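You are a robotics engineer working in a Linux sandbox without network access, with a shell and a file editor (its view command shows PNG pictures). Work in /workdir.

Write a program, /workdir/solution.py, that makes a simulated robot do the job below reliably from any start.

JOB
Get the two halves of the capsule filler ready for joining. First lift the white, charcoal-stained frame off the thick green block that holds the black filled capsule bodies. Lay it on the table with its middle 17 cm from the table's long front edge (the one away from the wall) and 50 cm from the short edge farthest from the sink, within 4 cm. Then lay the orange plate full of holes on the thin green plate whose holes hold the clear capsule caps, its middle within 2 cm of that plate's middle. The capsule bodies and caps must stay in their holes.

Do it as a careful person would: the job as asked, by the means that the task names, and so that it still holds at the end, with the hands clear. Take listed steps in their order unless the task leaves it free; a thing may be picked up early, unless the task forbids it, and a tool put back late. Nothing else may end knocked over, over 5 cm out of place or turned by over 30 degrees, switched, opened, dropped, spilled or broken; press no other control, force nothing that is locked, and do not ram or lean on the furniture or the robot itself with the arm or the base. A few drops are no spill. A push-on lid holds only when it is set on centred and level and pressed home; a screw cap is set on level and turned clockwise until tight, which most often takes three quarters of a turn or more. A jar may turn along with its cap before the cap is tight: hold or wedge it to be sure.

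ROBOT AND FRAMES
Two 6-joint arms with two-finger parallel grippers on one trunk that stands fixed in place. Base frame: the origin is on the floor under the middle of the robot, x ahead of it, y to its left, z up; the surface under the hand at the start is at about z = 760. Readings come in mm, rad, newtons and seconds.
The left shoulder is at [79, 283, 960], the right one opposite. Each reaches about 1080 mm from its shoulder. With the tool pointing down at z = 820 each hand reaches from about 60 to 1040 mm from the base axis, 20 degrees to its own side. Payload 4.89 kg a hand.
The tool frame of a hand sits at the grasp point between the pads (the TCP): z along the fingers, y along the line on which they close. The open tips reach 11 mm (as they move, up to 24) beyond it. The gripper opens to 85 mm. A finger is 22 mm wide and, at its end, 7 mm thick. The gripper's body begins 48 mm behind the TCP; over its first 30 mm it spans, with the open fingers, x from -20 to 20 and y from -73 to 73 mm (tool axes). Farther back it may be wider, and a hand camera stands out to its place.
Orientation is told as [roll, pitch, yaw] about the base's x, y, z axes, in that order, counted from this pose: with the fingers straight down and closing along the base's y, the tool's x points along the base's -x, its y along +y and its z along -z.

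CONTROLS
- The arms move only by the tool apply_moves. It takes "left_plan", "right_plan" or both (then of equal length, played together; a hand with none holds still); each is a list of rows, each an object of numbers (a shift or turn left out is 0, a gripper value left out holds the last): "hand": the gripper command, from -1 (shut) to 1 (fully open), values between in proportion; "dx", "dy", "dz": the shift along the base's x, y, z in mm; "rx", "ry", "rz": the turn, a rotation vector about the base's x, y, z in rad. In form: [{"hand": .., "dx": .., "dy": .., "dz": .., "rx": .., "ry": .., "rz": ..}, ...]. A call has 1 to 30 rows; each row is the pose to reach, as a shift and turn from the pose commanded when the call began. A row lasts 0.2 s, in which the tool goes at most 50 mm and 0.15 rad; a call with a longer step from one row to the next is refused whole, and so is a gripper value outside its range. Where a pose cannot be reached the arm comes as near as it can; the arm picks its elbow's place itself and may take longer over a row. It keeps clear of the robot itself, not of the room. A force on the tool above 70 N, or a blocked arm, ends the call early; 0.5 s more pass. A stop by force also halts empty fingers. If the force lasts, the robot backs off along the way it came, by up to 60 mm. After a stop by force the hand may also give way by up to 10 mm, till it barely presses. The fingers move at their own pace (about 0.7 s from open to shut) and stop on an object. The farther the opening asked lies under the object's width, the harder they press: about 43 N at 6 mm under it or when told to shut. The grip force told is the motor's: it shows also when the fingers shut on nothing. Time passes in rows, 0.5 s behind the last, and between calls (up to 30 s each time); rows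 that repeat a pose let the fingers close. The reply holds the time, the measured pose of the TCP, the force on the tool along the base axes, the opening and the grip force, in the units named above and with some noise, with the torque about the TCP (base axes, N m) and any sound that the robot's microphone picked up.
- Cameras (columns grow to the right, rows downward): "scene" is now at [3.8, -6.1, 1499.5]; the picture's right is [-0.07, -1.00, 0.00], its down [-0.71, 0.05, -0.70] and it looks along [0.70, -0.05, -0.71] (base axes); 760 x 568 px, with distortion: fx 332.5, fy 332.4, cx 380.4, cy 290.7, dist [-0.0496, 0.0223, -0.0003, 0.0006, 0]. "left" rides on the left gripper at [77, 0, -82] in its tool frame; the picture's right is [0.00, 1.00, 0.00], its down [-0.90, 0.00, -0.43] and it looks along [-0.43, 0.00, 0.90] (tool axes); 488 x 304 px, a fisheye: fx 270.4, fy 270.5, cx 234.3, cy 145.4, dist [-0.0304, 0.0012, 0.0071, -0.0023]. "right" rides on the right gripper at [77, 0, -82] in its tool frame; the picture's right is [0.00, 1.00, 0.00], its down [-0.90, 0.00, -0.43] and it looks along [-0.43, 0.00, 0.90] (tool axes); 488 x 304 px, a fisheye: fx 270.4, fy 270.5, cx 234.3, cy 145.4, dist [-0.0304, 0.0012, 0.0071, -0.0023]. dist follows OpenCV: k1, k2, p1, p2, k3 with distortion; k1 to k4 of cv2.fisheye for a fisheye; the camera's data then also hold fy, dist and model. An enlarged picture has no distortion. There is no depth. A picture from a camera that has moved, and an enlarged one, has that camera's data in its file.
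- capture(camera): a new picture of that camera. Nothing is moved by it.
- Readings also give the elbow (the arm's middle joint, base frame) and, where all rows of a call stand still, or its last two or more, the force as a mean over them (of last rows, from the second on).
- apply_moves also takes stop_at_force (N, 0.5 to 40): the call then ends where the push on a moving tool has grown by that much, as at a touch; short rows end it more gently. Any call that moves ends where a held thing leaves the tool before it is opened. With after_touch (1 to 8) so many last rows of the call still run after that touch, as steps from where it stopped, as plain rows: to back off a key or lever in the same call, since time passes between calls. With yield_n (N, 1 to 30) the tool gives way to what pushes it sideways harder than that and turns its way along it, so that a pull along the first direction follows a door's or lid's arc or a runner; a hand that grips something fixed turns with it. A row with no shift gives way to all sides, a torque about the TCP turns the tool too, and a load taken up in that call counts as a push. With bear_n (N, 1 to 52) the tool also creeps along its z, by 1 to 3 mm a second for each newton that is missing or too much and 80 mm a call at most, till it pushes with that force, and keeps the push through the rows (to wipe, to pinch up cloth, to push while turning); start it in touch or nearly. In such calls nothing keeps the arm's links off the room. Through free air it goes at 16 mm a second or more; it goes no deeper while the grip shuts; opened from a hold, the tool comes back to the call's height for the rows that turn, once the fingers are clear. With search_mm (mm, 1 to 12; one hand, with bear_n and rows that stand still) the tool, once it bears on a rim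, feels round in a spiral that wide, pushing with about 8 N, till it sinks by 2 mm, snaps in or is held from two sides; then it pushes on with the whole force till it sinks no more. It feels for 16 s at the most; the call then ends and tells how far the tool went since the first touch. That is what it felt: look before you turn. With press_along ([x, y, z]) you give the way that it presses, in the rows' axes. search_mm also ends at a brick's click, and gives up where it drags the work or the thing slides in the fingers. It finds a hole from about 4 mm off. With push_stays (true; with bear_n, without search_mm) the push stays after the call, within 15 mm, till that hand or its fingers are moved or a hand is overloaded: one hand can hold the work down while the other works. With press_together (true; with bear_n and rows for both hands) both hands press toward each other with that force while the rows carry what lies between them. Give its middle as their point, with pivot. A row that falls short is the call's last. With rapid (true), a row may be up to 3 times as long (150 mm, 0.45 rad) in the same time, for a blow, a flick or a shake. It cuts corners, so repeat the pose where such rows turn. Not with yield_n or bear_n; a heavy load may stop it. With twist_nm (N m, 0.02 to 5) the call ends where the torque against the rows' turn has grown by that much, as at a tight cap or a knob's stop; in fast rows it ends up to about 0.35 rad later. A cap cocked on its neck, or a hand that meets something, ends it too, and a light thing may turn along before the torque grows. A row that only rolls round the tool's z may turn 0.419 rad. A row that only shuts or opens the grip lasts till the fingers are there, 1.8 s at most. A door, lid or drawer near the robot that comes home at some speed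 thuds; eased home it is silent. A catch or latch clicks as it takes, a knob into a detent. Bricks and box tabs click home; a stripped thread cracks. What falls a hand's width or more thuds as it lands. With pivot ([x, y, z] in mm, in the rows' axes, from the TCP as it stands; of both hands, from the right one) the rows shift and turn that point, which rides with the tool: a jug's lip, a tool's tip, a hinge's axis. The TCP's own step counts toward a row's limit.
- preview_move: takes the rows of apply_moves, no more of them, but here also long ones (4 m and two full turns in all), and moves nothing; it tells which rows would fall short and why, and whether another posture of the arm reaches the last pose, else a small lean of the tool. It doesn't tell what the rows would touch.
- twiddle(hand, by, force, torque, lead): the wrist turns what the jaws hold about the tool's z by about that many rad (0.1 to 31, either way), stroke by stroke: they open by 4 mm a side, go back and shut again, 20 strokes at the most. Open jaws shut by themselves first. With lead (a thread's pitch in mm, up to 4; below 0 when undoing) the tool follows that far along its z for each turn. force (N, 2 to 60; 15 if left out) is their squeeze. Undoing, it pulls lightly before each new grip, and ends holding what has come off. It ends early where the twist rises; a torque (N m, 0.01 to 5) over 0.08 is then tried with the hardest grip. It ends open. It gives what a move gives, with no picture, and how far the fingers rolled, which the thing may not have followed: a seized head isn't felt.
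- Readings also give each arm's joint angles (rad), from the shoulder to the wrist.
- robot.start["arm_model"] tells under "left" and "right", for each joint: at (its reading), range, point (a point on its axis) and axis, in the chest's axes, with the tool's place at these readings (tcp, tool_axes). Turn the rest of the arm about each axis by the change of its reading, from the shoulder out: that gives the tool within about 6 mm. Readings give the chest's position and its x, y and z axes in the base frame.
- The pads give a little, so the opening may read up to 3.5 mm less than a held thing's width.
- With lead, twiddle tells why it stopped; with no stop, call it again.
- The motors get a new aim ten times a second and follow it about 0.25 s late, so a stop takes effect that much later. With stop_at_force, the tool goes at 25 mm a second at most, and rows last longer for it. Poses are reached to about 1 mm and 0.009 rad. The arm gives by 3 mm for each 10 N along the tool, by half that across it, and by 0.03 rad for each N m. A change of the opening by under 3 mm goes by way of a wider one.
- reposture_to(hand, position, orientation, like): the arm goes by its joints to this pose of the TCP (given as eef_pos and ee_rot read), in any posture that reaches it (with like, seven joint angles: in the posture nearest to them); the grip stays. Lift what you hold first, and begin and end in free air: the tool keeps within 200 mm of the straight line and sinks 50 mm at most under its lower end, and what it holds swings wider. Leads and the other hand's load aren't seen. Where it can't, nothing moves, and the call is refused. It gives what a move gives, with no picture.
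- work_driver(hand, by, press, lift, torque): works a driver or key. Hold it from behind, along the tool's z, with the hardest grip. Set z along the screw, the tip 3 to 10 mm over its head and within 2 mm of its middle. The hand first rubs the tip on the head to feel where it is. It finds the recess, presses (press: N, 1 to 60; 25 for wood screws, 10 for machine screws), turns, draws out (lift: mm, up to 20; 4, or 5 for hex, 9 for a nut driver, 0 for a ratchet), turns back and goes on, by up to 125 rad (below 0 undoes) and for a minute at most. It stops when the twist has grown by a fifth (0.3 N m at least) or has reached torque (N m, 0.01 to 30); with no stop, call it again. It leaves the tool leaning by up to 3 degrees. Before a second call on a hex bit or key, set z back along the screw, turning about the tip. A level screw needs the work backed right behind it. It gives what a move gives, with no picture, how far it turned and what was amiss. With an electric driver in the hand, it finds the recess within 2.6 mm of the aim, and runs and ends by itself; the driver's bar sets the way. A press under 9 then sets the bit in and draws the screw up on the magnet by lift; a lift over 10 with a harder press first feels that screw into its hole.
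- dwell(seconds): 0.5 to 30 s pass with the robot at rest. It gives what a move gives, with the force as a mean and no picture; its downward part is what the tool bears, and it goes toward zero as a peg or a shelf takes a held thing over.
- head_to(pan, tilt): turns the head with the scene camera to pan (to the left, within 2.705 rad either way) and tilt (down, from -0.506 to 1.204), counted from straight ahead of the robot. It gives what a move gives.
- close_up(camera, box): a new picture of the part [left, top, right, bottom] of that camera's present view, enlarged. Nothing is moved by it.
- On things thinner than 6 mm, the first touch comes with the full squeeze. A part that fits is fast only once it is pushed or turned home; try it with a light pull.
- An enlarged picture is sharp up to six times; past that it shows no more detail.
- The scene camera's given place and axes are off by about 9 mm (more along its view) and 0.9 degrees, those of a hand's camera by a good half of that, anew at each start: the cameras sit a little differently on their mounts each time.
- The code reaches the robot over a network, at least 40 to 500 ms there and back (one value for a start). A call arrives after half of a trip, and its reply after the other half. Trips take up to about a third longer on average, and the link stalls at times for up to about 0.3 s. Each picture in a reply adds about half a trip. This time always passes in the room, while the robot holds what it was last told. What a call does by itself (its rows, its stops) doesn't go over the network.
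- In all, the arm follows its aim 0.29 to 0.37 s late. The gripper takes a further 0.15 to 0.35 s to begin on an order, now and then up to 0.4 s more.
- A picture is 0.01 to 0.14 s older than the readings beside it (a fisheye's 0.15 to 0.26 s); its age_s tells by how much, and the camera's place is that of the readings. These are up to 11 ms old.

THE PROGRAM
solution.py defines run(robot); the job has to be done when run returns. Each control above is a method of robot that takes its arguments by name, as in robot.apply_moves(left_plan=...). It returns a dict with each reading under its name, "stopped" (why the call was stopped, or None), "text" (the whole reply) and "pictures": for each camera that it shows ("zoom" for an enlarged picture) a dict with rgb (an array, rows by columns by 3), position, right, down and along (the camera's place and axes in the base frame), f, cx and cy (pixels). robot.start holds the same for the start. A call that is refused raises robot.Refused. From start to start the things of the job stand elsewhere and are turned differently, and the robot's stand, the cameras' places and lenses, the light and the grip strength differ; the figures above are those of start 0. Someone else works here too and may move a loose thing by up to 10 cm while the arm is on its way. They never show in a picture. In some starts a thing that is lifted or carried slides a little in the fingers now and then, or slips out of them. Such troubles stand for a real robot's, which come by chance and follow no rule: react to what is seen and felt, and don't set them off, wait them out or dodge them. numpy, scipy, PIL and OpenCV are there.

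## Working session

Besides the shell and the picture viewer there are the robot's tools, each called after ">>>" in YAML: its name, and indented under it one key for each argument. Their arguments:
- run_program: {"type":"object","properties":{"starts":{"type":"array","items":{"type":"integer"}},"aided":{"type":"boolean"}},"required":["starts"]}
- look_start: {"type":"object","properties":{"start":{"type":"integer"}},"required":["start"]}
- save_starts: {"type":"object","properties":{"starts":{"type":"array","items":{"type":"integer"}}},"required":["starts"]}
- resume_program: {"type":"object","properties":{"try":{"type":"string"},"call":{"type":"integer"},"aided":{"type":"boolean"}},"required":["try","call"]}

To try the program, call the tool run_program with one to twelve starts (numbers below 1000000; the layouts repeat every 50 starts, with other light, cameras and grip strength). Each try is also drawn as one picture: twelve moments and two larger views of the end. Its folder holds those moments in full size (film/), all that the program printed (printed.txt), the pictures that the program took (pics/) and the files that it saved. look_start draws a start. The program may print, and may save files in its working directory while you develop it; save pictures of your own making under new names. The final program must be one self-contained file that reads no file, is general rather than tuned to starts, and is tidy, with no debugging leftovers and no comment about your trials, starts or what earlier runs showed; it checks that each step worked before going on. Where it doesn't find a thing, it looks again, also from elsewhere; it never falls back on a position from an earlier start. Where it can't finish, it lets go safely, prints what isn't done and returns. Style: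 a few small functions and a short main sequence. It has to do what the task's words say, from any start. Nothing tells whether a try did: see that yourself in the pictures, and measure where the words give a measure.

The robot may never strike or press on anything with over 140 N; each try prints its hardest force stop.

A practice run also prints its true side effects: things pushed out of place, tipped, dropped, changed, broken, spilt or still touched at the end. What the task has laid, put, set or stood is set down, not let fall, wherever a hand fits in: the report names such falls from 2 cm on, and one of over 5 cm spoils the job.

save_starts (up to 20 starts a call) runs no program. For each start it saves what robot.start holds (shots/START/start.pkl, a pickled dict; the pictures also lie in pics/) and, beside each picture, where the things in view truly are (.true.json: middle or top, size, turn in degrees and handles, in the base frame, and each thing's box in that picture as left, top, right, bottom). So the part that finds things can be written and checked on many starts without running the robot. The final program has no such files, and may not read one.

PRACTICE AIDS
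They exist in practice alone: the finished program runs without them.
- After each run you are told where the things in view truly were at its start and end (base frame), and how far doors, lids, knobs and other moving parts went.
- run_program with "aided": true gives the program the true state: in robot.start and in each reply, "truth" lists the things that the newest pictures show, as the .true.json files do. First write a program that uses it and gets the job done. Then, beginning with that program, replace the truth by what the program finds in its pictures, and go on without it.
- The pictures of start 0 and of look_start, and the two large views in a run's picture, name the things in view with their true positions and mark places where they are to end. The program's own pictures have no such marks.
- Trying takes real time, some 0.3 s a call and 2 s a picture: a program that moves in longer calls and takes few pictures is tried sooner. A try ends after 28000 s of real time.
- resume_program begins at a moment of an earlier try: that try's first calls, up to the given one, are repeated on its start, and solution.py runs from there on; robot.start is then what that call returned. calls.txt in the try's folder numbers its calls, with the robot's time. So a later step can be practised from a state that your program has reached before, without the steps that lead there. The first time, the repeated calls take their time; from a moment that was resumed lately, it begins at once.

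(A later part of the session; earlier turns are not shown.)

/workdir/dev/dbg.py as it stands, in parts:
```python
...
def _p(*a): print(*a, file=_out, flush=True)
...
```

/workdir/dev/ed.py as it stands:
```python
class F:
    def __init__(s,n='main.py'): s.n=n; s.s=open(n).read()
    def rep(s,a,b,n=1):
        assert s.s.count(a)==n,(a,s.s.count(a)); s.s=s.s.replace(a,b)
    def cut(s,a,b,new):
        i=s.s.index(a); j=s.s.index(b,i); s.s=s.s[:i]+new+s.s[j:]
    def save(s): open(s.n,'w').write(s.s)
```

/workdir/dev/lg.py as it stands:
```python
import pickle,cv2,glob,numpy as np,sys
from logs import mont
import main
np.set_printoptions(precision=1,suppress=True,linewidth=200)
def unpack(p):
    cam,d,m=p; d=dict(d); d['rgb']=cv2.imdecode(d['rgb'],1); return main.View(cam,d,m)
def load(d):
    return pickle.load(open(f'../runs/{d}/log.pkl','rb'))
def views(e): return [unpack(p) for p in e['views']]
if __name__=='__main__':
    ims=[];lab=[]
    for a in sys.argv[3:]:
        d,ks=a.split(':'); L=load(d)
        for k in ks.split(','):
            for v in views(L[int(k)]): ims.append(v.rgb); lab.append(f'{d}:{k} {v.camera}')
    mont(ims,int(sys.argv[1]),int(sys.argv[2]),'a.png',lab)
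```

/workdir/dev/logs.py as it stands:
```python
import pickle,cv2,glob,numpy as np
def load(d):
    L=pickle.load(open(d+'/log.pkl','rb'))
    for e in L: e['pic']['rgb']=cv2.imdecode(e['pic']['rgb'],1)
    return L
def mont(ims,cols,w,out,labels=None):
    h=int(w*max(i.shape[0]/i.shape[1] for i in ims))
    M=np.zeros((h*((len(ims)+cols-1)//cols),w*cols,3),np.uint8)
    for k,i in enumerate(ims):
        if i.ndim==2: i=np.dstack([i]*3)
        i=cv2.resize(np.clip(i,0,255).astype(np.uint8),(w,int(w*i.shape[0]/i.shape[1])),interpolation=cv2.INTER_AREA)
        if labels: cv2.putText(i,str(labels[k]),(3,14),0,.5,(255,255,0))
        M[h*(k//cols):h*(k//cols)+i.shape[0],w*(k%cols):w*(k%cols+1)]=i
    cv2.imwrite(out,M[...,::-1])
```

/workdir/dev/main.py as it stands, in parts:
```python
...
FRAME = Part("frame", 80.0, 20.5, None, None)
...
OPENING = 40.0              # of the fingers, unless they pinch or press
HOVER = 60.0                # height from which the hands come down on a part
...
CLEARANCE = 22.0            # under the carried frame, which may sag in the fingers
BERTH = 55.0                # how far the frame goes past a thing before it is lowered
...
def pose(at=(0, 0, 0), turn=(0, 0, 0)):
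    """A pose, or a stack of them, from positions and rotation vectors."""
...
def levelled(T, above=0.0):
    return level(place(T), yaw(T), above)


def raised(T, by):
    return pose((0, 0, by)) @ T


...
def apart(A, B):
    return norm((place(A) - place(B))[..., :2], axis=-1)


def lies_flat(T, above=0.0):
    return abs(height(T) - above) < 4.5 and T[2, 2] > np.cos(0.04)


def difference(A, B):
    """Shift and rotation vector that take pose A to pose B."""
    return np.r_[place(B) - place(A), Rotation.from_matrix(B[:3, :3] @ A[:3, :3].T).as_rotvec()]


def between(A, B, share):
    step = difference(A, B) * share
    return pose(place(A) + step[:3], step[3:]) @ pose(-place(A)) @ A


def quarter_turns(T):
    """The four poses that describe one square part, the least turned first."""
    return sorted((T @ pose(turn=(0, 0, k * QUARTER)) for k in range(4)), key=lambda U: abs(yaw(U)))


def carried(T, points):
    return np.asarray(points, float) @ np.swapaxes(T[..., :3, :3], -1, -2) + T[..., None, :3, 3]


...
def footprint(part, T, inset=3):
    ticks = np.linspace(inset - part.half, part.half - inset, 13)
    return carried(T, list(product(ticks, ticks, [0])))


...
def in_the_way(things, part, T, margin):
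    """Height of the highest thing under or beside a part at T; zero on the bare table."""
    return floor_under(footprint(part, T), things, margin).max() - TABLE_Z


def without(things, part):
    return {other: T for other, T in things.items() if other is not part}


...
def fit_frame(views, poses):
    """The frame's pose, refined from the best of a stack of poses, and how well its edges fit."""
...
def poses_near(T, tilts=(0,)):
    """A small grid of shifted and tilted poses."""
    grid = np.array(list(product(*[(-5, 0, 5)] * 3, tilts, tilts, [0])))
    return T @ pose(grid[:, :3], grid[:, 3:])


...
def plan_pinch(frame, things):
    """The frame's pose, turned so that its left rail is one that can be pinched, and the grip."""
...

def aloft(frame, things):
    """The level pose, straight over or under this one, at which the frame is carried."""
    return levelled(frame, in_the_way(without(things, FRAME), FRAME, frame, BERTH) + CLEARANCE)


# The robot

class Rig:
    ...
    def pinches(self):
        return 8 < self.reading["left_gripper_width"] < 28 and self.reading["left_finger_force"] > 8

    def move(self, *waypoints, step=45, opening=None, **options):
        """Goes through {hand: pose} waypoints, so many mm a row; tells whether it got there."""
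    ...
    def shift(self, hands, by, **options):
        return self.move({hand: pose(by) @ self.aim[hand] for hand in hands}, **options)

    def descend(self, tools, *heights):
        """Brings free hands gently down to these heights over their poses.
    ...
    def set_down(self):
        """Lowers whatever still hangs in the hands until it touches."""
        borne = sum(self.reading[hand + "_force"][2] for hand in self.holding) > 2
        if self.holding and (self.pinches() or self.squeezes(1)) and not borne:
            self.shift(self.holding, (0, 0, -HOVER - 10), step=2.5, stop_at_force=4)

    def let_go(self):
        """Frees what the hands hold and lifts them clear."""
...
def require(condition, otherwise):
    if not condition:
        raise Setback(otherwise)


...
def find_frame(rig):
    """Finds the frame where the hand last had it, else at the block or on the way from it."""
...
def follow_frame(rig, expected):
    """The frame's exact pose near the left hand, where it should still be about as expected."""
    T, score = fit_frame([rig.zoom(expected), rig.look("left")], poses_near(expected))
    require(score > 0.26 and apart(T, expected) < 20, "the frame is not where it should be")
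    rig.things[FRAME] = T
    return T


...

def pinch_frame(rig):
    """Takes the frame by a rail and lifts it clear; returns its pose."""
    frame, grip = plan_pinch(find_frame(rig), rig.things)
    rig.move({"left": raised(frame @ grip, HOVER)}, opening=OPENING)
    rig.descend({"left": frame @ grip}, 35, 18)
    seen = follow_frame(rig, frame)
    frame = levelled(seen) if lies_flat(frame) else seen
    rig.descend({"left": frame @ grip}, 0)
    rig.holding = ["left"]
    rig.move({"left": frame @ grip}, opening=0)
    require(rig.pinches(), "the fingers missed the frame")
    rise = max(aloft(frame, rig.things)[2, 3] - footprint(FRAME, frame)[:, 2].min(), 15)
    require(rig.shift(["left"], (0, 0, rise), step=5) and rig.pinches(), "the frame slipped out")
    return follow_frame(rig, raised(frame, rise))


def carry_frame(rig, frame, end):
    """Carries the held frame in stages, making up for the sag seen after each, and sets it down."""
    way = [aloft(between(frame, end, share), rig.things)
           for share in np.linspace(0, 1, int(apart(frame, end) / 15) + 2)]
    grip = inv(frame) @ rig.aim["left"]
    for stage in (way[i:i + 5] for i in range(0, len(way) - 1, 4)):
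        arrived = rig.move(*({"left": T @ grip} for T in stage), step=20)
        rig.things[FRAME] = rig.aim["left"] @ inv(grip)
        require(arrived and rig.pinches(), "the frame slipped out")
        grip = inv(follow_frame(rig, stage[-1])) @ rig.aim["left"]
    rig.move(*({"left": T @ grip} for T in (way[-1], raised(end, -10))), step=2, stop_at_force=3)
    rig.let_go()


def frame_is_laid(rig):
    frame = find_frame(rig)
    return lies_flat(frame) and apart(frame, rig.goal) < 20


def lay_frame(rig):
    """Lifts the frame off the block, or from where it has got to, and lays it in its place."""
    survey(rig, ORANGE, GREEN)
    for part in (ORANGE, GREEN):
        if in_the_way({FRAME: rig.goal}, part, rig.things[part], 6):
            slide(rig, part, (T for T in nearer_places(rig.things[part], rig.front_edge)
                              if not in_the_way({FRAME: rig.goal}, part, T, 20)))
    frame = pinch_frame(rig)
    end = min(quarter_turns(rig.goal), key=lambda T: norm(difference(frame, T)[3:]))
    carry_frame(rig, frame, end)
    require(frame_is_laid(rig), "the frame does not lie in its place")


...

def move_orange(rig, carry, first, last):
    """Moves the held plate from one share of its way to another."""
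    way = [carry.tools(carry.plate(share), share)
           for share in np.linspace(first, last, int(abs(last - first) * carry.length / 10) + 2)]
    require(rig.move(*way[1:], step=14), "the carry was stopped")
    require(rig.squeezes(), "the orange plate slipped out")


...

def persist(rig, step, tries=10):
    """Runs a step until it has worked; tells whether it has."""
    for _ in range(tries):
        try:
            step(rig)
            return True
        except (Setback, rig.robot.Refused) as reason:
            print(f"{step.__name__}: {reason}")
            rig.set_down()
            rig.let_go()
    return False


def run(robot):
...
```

View /workdir/dev/a.png

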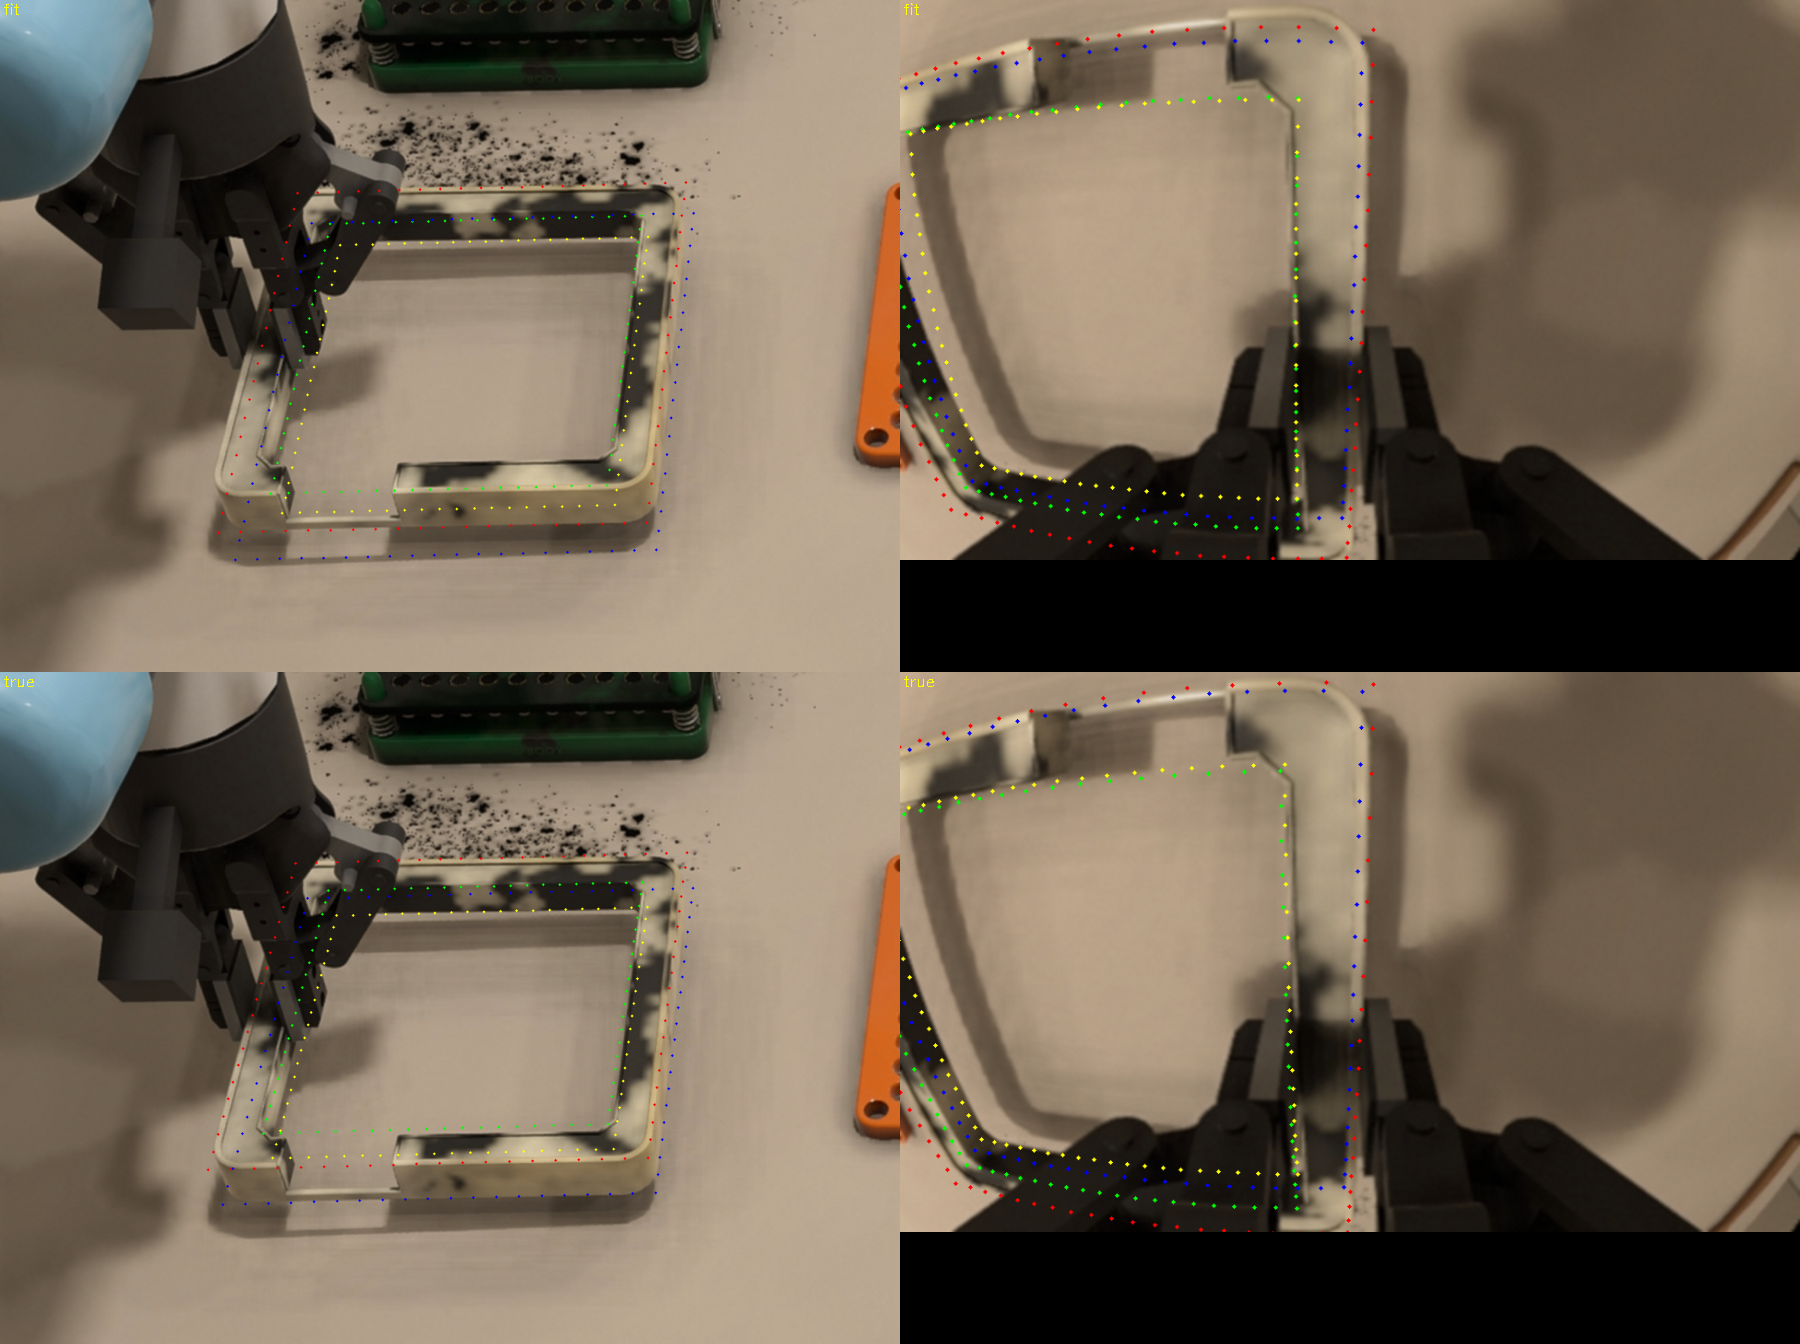

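```bash
cd /workdir/dev; nproc; cat > t11.py <<'E'
from lg import *
from main import *
from multiprocessing import Pool
import glob
cv2.setNumThreads(1)
def low(T): return footprint(FRAME,T,0)[:,2].min()
def one(d):
    out=[]; rng=np.random.default_rng(1)
    for i,e in enumerate(load(d)):
        if e['kind']!='edges' or e.get('n')!=27 or e['s']<0.27: continue
        vs=views(e); t=e['truth']['powder guard frame']; E=e['guess']
        def err(T): return max(norm(carried(T,[(0,0,10.25)])[0]-t['centre']), abs(low(T)-t['foot_top_z'][0]))
        row=[]
        for sag in (0,1):
            X=E
            if sag: X=raised(E,rng.uniform(0,10))@pose((0,72,0),(rng.uniform(-.1,0),rng.uniform(-.17,.17),0))@pose((rng.uniform(-8,8),-72,0))
            a=fit_frame(vs,X[None]); b=fit_frame(vs,poses_near(X)); c=fit_frame(vs,poses_near(X,(-.1,0,.1)))
            m=lambda *f:max(f,key=lambda x:x[1])
            row+=[err(b[0]),err(m(a,b)[0]),err(m(a,c)[0])]
        out.append(row+[m(a,c)[1]])
    return out
if __name__=='__main__':
    ds=[p.split('/')[2] for p in sorted(glob.glob('../runs/021*/log.pkl'))]+['010_start15','010_start6','011_start6']
    R=np.array(sum(Pool(4).map(one,ds),[])); print(len(R))
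    print('>8',(R[:,:6]>8).sum(0),'>14',(R[:,:6]>14).sum(0),'max',R[:,:6].max(0),'med',np.median(R[:,:6],0),R[:,6].min().round(3))
E
OMP_NUM_THREADS=1 python t11.py
```

```text
2
109
>8 [ 6  6 11 10 10  4] >14 [3 3 8 6 6 2] max [25.7 25.7 30.9 28.  28.  27.1] med [1.9 1.9 2.1 2.1 2.1 1.9] 0.274
```

```bash
cd /workdir/dev; sed -i 's/out.append(row+\[m(a,c)\[1\]\])/out.append(row+[m(a,c)[1],height(E),E[0,3]])/' t11.py; echo "    print(R[R[:,:6].max(1)>6].round(2))" >> t11.py; OMP_NUM_THREADS=1 timeout 570 python t11.py
```

```text
109
>8 [ 6  6 11 10 10  4] >14 [3 3 8 6 6 2] max [25.7 25.7 30.9 28.  28.  27.1] med [1.9 1.9 2.1 2.1 2.1 1.9] 0.274
[[  3.    3.   30.9   3.    3.    3.    0.4  22.  597.5]
 [ 20.4  20.4  20.9   1.    1.    1.    0.4  22.  649. ]
 [  6.8   3.6   6.3   6.5   6.5   6.5   0.3  70.  686.2]
 [  5.3   5.3  26.3   5.2   5.2   1.8   0.4  22.  650.5]
 [  1.6   1.6   1.6  14.7  14.7   1.4   0.4  31.2 859.6]
 [  1.2   1.2   1.3  12.3  12.3   1.4   0.4  31.3 860.1]
 [ 17.6  17.6  15.4  19.3  19.3  19.    0.3  -1.6 652.6]
 [  8.6   8.6   8.9   8.3   8.3   9.1   0.4  -0.5 693.8]
 [  8.7   8.7   8.1   7.2   7.2   7.3   0.4  -0.9 691.3]
 [  7.7   1.8   1.8   9.    9.    7.7   0.4  -1.1 690.2]
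 [  9.7   9.7   9.7  10.1  10.1   9.8   0.4  -1.9 607. ]
 [  5.    5.    5.3  28.   28.    3.9   0.4  22.  609.6]
 [  3.7   3.7  24.4   3.2   3.2   3.2   0.4  22.  598.3]
 [ 25.7  25.7  22.9  23.   23.    5.4   0.4  18.  650.8]
 [  2.5   2.5  21.1   3.    3.    3.    0.4  55.1 859.2]
 [  0.8   0.8  27.2  25.   24.7  27.1   0.4  18.  599.3]
 [  1.7   1.7   1.7  19.6  19.6   1.7   0.4  30.8 859.6]]
```

```bash
cd /workdir/dev; python - <<'E'
from ed import F
f=F()
f.cut('def aloft(','# The robot','''def plan_way(frame, goal, things):
    """Level poses along which the frame goes to its goal, low over what lies on the way."""
    end = min(quarter_turns(goal), key=lambda T: norm(difference(frame, T)[3:]))
    way = [between(frame, end, s) for s in np.linspace(0, 1, int(apart(frame, end) / 15) + 2)]
    others, berth = without(things, FRAME), 20 if lies_flat(frame) else BERTH
    return [levelled(T, in_the_way(others, FRAME, T, berth) + CLEARANCE) for T in way]


''')
f.cut('def pinch_frame(','def frame_is_laid','''def pinch_frame(rig):
    """Takes the frame by a rail; returns its pose."""
    frame, grip = plan_pinch(find_frame(rig), rig.things)
    rig.move({"left": raised(frame @ grip, HOVER)}, opening=OPENING)
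    rig.descend({"left": frame @ grip}, 35, 18)
    seen = follow_frame(rig, frame)
    frame = levelled(seen) if lies_flat(frame) else seen
    rig.descend({"left": frame @ grip}, 0)
    rig.holding = ["left"]
    rig.move({"left": frame @ grip}, opening=0)
    require(rig.pinches(), "the fingers missed the frame")
    return frame


def move_frame(rig, grip, poses, step):
    arrived = rig.move(*({"left": T @ grip} for T in poses), step=step)
    rig.things[FRAME] = rig.aim["left"] @ inv(grip)
    require(arrived and rig.pinches(), "the frame slipped out")


def carry_frame(rig, frame):
    """Lifts the held frame, carries it in stages and sets it down.

    While it hangs over something that it could catch on, its sag is seen and made up for.
    """
    way, grip = plan_way(frame, rig.goal, rig.things), inv(frame) @ rig.aim["left"]
    rise = max(way[0][2, 3] - footprint(FRAME, frame)[:, 2].min(), 15)
    move_frame(rig, grip, [raised(frame, rise)], step=5)
    for stage in (way[i:i + 5] for i in range(0, len(way) - 1, 4)):
        if not lies_flat(stage[0], CLEARANCE):
            grip = inv(follow_frame(rig, rig.things[FRAME])) @ rig.aim["left"]
        move_frame(rig, grip, stage, step=20)
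    rig.set_down()
    rig.let_go()


''')
f.rep('''    frame = pinch_frame(rig)
    end = min(quarter_turns(rig.goal), key=lambda T: norm(difference(frame, T)[3:]))
    carry_frame(rig, frame, end)
''','''    carry_frame(rig, pinch_frame(rig))
''')
f.rep('''    rig.set_down()
    rig.let_go()


def frame_is_laid''','''    rig.shift(["left"], (0, 0, -CLEARANCE - 12), step=2, stop_at_force=3)
    rig.let_go()


def frame_is_laid''')
f.rep("tries=10","tries=20")
f.save()
g=F('dbg.py')
g.cut('def carry_frame(rig, frame, end):','def move_orange','''_move_frame = move_frame; _K = [0]
def move_frame(rig, grip, poses, step):
    _K[0] += 1
    if _FAULT == 5 and _K[0] == 2 + _PAR % 3:
        # sag: the hand goes lower or tilts, and the program's own idea of the frame stays level
        k = _PAR // 3
        d = pose((0, 0, -(12, 24, 8)[k]), (0, (0, 0, 0.2)[k], 0))
        _p('FAULT low', k)
        _move_frame(rig, grip, [T @ d for T in poses], step)
        rig.things[FRAME] = poses[-1]; grip[:] = d @ grip
        return
    _move_frame(rig, grip, poses, step)
    if _FAULT == 1 and _K[0] == 1 + _PAR:
        rig.shift(['left'], (0, 0, 0), opening=24); rig.shift(['left'], (0, 0, 0), opening=0)
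''')
g.save()
E
awk 'length>100' main.py; cd ..; cat dev/main.py dev/dbg.py > solution.py
```

```text
(no output)
```

>>> run_program:
  starts: [5103,5154,5207,5261,5313,5364,5419,1121,1173]
  aided: true

```text
start 5103: the program ran to its end; ended at 90 s after 63 calls; force stops 0; side effects: none; picture: runs/022_start5103/film.png
truly, at the start (base frame, mm): powder guard frame middle [860.0, 200.0, 802.0], turned -90.0 degrees; work table top [880.0, -100.0, 760.0], turned -90.0 degrees; middle plate middle [724.0, -31.0, 764.0], turned -3.0 degrees; capping plate face top [710.0, -227.0, 772.0], turned -168.0 degrees; capping plate middle [710.0, -227.0, 766.0], turned -168.0 degrees; sprung hole plate middle [860.0, 200.0, 793.0], slid to -0.0 (shut 0.0, open 14.0); body plate middle [860.0, 200.0, 784.0], turned -90.0 degrees; pin tamper middle [965.0, 445.0, 779.0], turned -114.0 degrees; dusting brush middle [850.0, 615.0, 765.0], turned -10.0 degrees
truly, at the end (base frame, mm): powder guard frame middle [601.0, 202.0, 770.0], turned -90.0 degrees; work table top [880.0, -100.0, 760.0], turned -90.0 degrees; middle plate middle [724.0, -31.0, 764.0], turned -3.0 degrees; capping plate face top [710.0, -227.0, 772.0], turned -168.0 degrees
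truly, parts that move: sprung hole plate slides from 0 (shut) to 14 (open) mm: -0 at the start, -0 to -0 on the way, -0 at the end
Done: the frame lies in its place and the orange plate on the cap plate.
block [860.0, 200.0, 784.0] -90.0

start 5154: the program ran to its end; ended at 95 s after 68 calls; force stops 0; side effects: none; picture: runs/022_start5154/film.png
truly, at the start (base frame, mm): powder guard frame middle [860.0, 300.0, 802.0], turned -90.0 degrees; work table top [880.0, 0.0, 760.0], turned -90.0 degrees; middle plate middle [659.0, 72.0, 764.0], turned 67.0 degrees; capping plate face top [733.0, -219.0, 772.0], turned 48.0 degrees; capping plate middle [733.0, -219.0, 766.0], turned 48.0 degrees; sprung hole plate middle [860.0, 300.0, 793.0], slid to -0.0 (shut 0.0, open 14.0); body plate middle [860.0, 300.0, 784.0], turned -90.0 degrees
truly, at the end (base frame, mm): powder guard frame middle [599.0, 299.0, 770.0], turned -90.0 degrees; work table top [880.0, 0.0, 760.0], turned -90.0 degrees; middle plate middle [659.0, 72.0, 764.0], turned 67.0 degrees; capping plate face top [733.0, -219.0, 772.0], turned 48.0 degrees; pill box's Monday lid middle [772.0, -704.0, 784.0], turned to -0.0 degrees (shut 0.0, open 125.0)
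truly, parts that move: sprung hole plate slides from 0 (shut) to 14 (open) mm: -0 at the start, -0 to -0 on the way, -0 at the end; pill box's Monday lid turns from 0 (shut) to 125 (open) degrees: -0 at the start, -0 to -0 on the way, -0 at the end
Done: the frame lies in its place and the orange plate on the cap plate.
block [860.0, 300.0, 784.0] -90.0

start 5207: the program ran to its end; ended at 89 s after 66 calls; force stops 0; side effects: none; picture: runs/022_start5207/film.png
truly, at the start (base frame, mm): powder guard frame middle [910.0, 250.0, 802.0], turned -90.0 degrees; work table top [930.0, -50.0, 760.0], turned -90.0 degrees; middle plate middle [781.0, 7.0, 764.0], turned -117.0 degrees; capping plate face top [842.0, -218.0, 772.0], turned 19.0 degrees; capping plate middle [842.0, -218.0, 766.0], turned 19.0 degrees; sprung hole plate middle [910.0, 250.0, 793.0], slid to -0.0 (shut 0.0, open 14.0); body plate middle [910.0, 250.0, 784.0], turned -90.0 degrees
truly, at the end (base frame, mm): powder guard frame middle [648.0, 248.0, 770.0], turned -89.0 degrees; work table top [930.0, -50.0, 760.0], turned -90.0 degrees; middle plate middle [781.0, 7.0, 764.0], turned -117.0 degrees; capping plate face top [842.0, -218.0, 772.0], turned 19.0 degrees
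truly, parts that move: sprung hole plate slides from 0 (shut) to 14 (open) mm: -0 at the start, -0 to -0 on the way, -0 at the end
Done: the frame lies in its place and the orange plate on the cap plate.
block [910.0, 250.0, 784.0] -90.0

start 5261: the program ran to its end; ended at 116 s after 66 calls; force stops 0; side effects: none; picture: runs/022_start5261/film.png
truly, at the start (base frame, mm): powder guard frame middle [910.0, 300.0, 802.0], turned -90.0 degrees; work table top [930.0, 0.0, 760.0], turned -90.0 degrees; middle plate middle [756.0, 48.0, 764.0], turned 145.0 degrees; capping plate face top [803.0, -176.0, 772.0], turned -117.0 degrees; sprung hole plate middle [910.0, 300.0, 793.0], slid to -0.0 (shut 0.0, open 14.0); body plate middle [910.0, 300.0, 784.0], turned -90.0 degrees; capping plate middle [803.0, -176.0, 766.0], turned -117.0 degrees
truly, at the end (base frame, mm): powder guard frame middle [653.0, 301.0, 770.0], turned -90.0 degrees; work table top [930.0, 0.0, 760.0], turned -90.0 degrees; middle plate middle [756.0, 48.0, 764.0], turned 145.0 degrees; capping plate face top [803.0, -176.0, 772.0], turned -117.0 degrees
truly, parts that move: sprung hole plate slides from 0 (shut) to 14 (open) mm: -0 at the start, -0 to -0 on the way, -0 at the end
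Done: the frame lies in its place and the orange plate on the cap plate.
block [888.0, 306.0, 784.0] -83.0

start 5313: the program ran to its end; ended at 85 s after 64 calls; force stops 0; side effects: none; picture: runs/022_start5313/film.png
truly, at the start (base frame, mm): powder guard frame middle [910.0, 250.0, 802.0], turned -90.0 degrees; work table top [930.0, -50.0, 760.0], turned -90.0 degrees; middle plate middle [880.0, -86.0, 764.0], turned -136.0 degrees; capping plate face top [682.0, -350.0, 772.0], turned 86.0 degrees; capping plate middle [682.0, -350.0, 766.0], turned 86.0 degrees
truly, at the end (base frame, mm): powder guard frame middle [648.0, 251.0, 770.0], turned -91.0 degrees; work table top [930.0, -50.0, 760.0], turned -90.0 degrees; middle plate middle [880.0, -86.0, 764.0], turned -136.0 degrees; capping plate face top [682.0, -350.0, 772.0], turned 86.0 degrees; capping plate middle [682.0, -350.0, 766.0], turned 86.0 degrees
truly, parts that move: sprung hole plate slides from 0 (shut) to 14 (open) mm: -0 at the start, -0 to -0 on the way, -0 at the end
Done: the frame lies in its place and the orange plate on the cap plate.
block [906.0, 249.0, 784.0] -89.0

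start 5364: the program ran to its end; ended at 89 s after 64 calls; force stops 0; side effects: none; picture: runs/022_start5364/film.png
truly, at the start (base frame, mm): powder guard frame middle [810.0, 250.0, 802.0], turned -90.0 degrees; work table top [830.0, -50.0, 760.0], turned -90.0 degrees; middle plate middle [576.0, 7.0, 764.0], turned -79.0 degrees; capping plate face top [797.0, -208.0, 772.0], turned 68.0 degrees; capping plate middle [797.0, -208.0, 766.0], turned 68.0 degrees; sprung hole plate middle [810.0, 250.0, 793.0], slid to -0.0 (shut 0.0, open 14.0); body plate middle [810.0, 250.0, 784.0], turned -90.0 degrees
truly, at the end (base frame, mm): powder guard frame middle [550.0, 249.0, 770.0], turned -90.0 degrees; work table top [830.0, -50.0, 760.0], turned -90.0 degrees; middle plate middle [576.0, 7.0, 764.0], turned -79.0 degrees; capping plate face top [797.0, -208.0, 772.0], turned 68.0 degrees; kitchen scale tare button middle [750.0, -619.0, 779.0], slid to -0.0 (shut 0.0, open 2.0); pill box's Monday lid middle [722.0, -754.0, 784.0], turned to -0.0 degrees (shut 0.0, open 125.0); pill box's Tuesday lid middle [748.0, -755.0, 784.0], turned to -0.0 degrees (shut 0.0, open 125.0)
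truly, parts that move: sprung hole plate slides from 0 (shut) to 14 (open) mm: -0 at the start, -0 to -0 on the way, -0 at the end; kitchen scale tare button slides from 0 (shut) to 2 (open) mm: -0 at the start, -0 to -0 on the way, -0 at the end; pill box's Monday lid turns from 0 (shut) to 125 (open) degrees: -0 at the start, -0 to -0 on the way, -0 at the end; pill box's Tuesday lid turns from 0 (shut) to 125 (open) degrees: -0 at the start, -0 to -0 on the way, -0 at the end
Done: the frame lies in its place and the orange plate on the cap plate.
block [810.0, 249.0, 784.0] -90.0

start 5419: the program ran to its end; ended at 91 s after 64 calls; force stops 0; side effects: none; picture: runs/022_start5419/film.png
truly, at the start (base frame, mm): powder guard frame middle [860.0, 250.0, 802.0], turned -90.0 degrees; work table top [880.0, -50.0, 760.0], turned -90.0 degrees; middle plate middle [654.0, -65.0, 764.0], turned -119.0 degrees; capping plate face top [722.0, -344.0, 772.0], turned -37.0 degrees; capping plate middle [722.0, -344.0, 766.0], turned -37.0 degrees; sprung hole plate middle [860.0, 250.0, 793.0], slid to -0.0 (shut 0.0, open 14.0); body plate middle [860.0, 250.0, 784.0], turned -90.0 degrees
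truly, at the end (base frame, mm): powder guard frame middle [602.0, 250.0, 770.0], turned -91.0 degrees; work table top [880.0, -50.0, 760.0], turned -90.0 degrees; middle plate middle [654.0, -65.0, 764.0], turned -119.0 degrees; capping plate face top [722.0, -344.0, 772.0], turned -37.0 degrees
truly, parts that move: sprung hole plate slides from 0 (shut) to 14 (open) mm: -0 at the start, -0 to -0 on the way, -0 at the end
Done: the frame lies in its place and the orange plate on the cap plate.
block [831.0, 250.0, 784.0] -90.0

start 1121: the program ran to its end; ended at 235 s after 120 calls; force stops 0; side effects: none; picture: runs/022_start1121/film.png
truly, at the start (base frame, mm): powder guard frame middle [860.0, 300.0, 802.0], turned -90.0 degrees; work table top [880.0, 0.0, 760.0], turned -90.0 degrees; middle plate middle [629.0, 24.0, 764.0], turned 14.0 degrees; capping plate face top [845.0, -273.0, 772.0], turned -69.0 degrees; capping plate middle [845.0, -273.0, 766.0], turned -69.0 degrees; sprung hole plate middle [860.0, 300.0, 793.0], slid to -0.0 (shut 0.0, open 14.0)
truly, at the end (base frame, mm): powder guard frame middle [601.0, 297.0, 770.0], turned -90.0 degrees; work table top [880.0, 0.0, 760.0], turned -90.0 degrees; middle plate middle [629.0, 24.0, 764.0], turned 14.0 degrees; capping plate face top [845.0, -273.0, 772.0], turned -69.0 degrees; pill box's Monday lid middle [772.0, -704.0, 784.0], turned to -0.0 degrees (shut 0.0, open 125.0)
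truly, parts that move: sprung hole plate slides from 0 (shut) to 14 (open) mm: -0 at the start, -0 to -0 on the way, -0 at the end; pill box's Monday lid turns from 0 (shut) to 125 (open) degrees: -0 at the start, -0 to -0 on the way, -0 at the end
lay_frame: the frame slipped out
lay_frame: the frame slipped out
lay_frame: the frame slipped out
Done: the frame lies in its place and the orange plate on the cap plate.
block [860.0, 300.0, 784.0] -90.0

start 1173: the program ran to its end; ended at 159 s after 96 calls; force stops 0; side effects: none; picture: runs/022_start1173/film.png
truly, at the start (base frame, mm): powder guard frame middle [860.0, 200.0, 802.0], turned -90.0 degrees; work table top [880.0, -100.0, 760.0], turned -90.0 degrees; middle plate middle [830.0, -150.0, 764.0], turned 8.0 degrees; capping plate face top [669.0, -353.0, 772.0], turned -115.0 degrees; capping plate middle [669.0, -353.0, 766.0], turned -115.0 degrees; sprung hole plate middle [860.0, 200.0, 793.0], slid to -0.0 (shut 0.0, open 14.0)
truly, at the end (base frame, mm): powder guard frame middle [599.0, 200.0, 770.0], turned -90.0 degrees; work table top [880.0, -100.0, 760.0], turned -90.0 degrees; middle plate middle [830.0, -150.0, 764.0], turned 8.0 degrees; capping plate face top [669.0, -353.0, 772.0], turned -115.0 degrees; capping plate middle [669.0, -353.0, 766.0], turned -115.0 degrees
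truly, parts that move: sprung hole plate slides from 0 (shut) to 14 (open) mm: -0 at the start, -0 to -0 on the way, -0 at the end; kitchen scale tare button slides from 0 (shut) to 2 (open) mm: -0 at the start, -0 to -0 on the way, -0 at the end
lay_frame: the frame slipped out
lay_frame: the frame is not where it should be
Done: the frame lies in its place and the orange plate on the cap plate.
block [860.0, 200.0, 784.0] -90.0
```

```bash
cd /workdir; cp dev/main.py solution.py; for d in runs/022_*; do echo -n "${d#runs/022_}: "; grep "^SAG\|SETBACK\|FAULT" $d/dbg.txt | awk '/SAG/{printf "[%s t%s e%s] ",$5,$7,$9} /SETBACK/{printf "<%s %s> ",$4,$5} /FAULT/{printf "FAULT%s ",$3}'; echo; done
```

```text
start1121: [2.0 t0 e-1.7] <slipped out> [-35.0 t6 e-0.7] <slipped out> [1.0 t6 e-0.9] [0.0 t0 e-0.5] [-1.0 t0 e0.0] <slipped out> 
start1173: [0.0 t0 e-3.8] [1.0 t1 e-1.4] [1.0 t1 e1.0] [-70.0 t0 e30.3] <slipped out> <is not> 
start5103: [0.0 t0 e1.1] [-2.0 t1 e0.5] [-2.0 t0 e1.0] FAULT0 [-17.0 t1 e2.0] 
start5154: [1.0 t0 e-2.0] FAULT1 [-22.0 t0 e-2.5] [-4.0 t2 e0.4] [0.0 t0 e0.4] [-1.0 t0 e0.1] 
start5207: [1.0 t0 e-4.2] [2.0 t1 e-0.3] FAULT1 [-25.0 t1 e-1.5] [0.0 t1 e-1.2] [0.0 t0 e-2.2] 
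start5261: [2.0 t0 e-3.0] [0.0 t1 e-0.4] [-3.0 t1 e0.8] FAULT1 [-25.0 t1 e1.2] [-2.0 t1 e1.9] 
start5313: [0.0 t0 e-0.3] FAULT2 [-23.0 t11 e0.9] [-4.0 t1 e0.5] [0.0 t0 e0.1] 
start5364: [2.0 t0 e-2.8] [-8.0 t2 e-0.3] FAULT2 [-24.0 t12 e-1.6] [-3.0 t1 e1.1] 
start5419: [0.0 t0 e-0.8] [0.0 t0 e-0.1] [0.0 t0 e0.2] FAULT2 [-28.0 t11 e4.7] 
```

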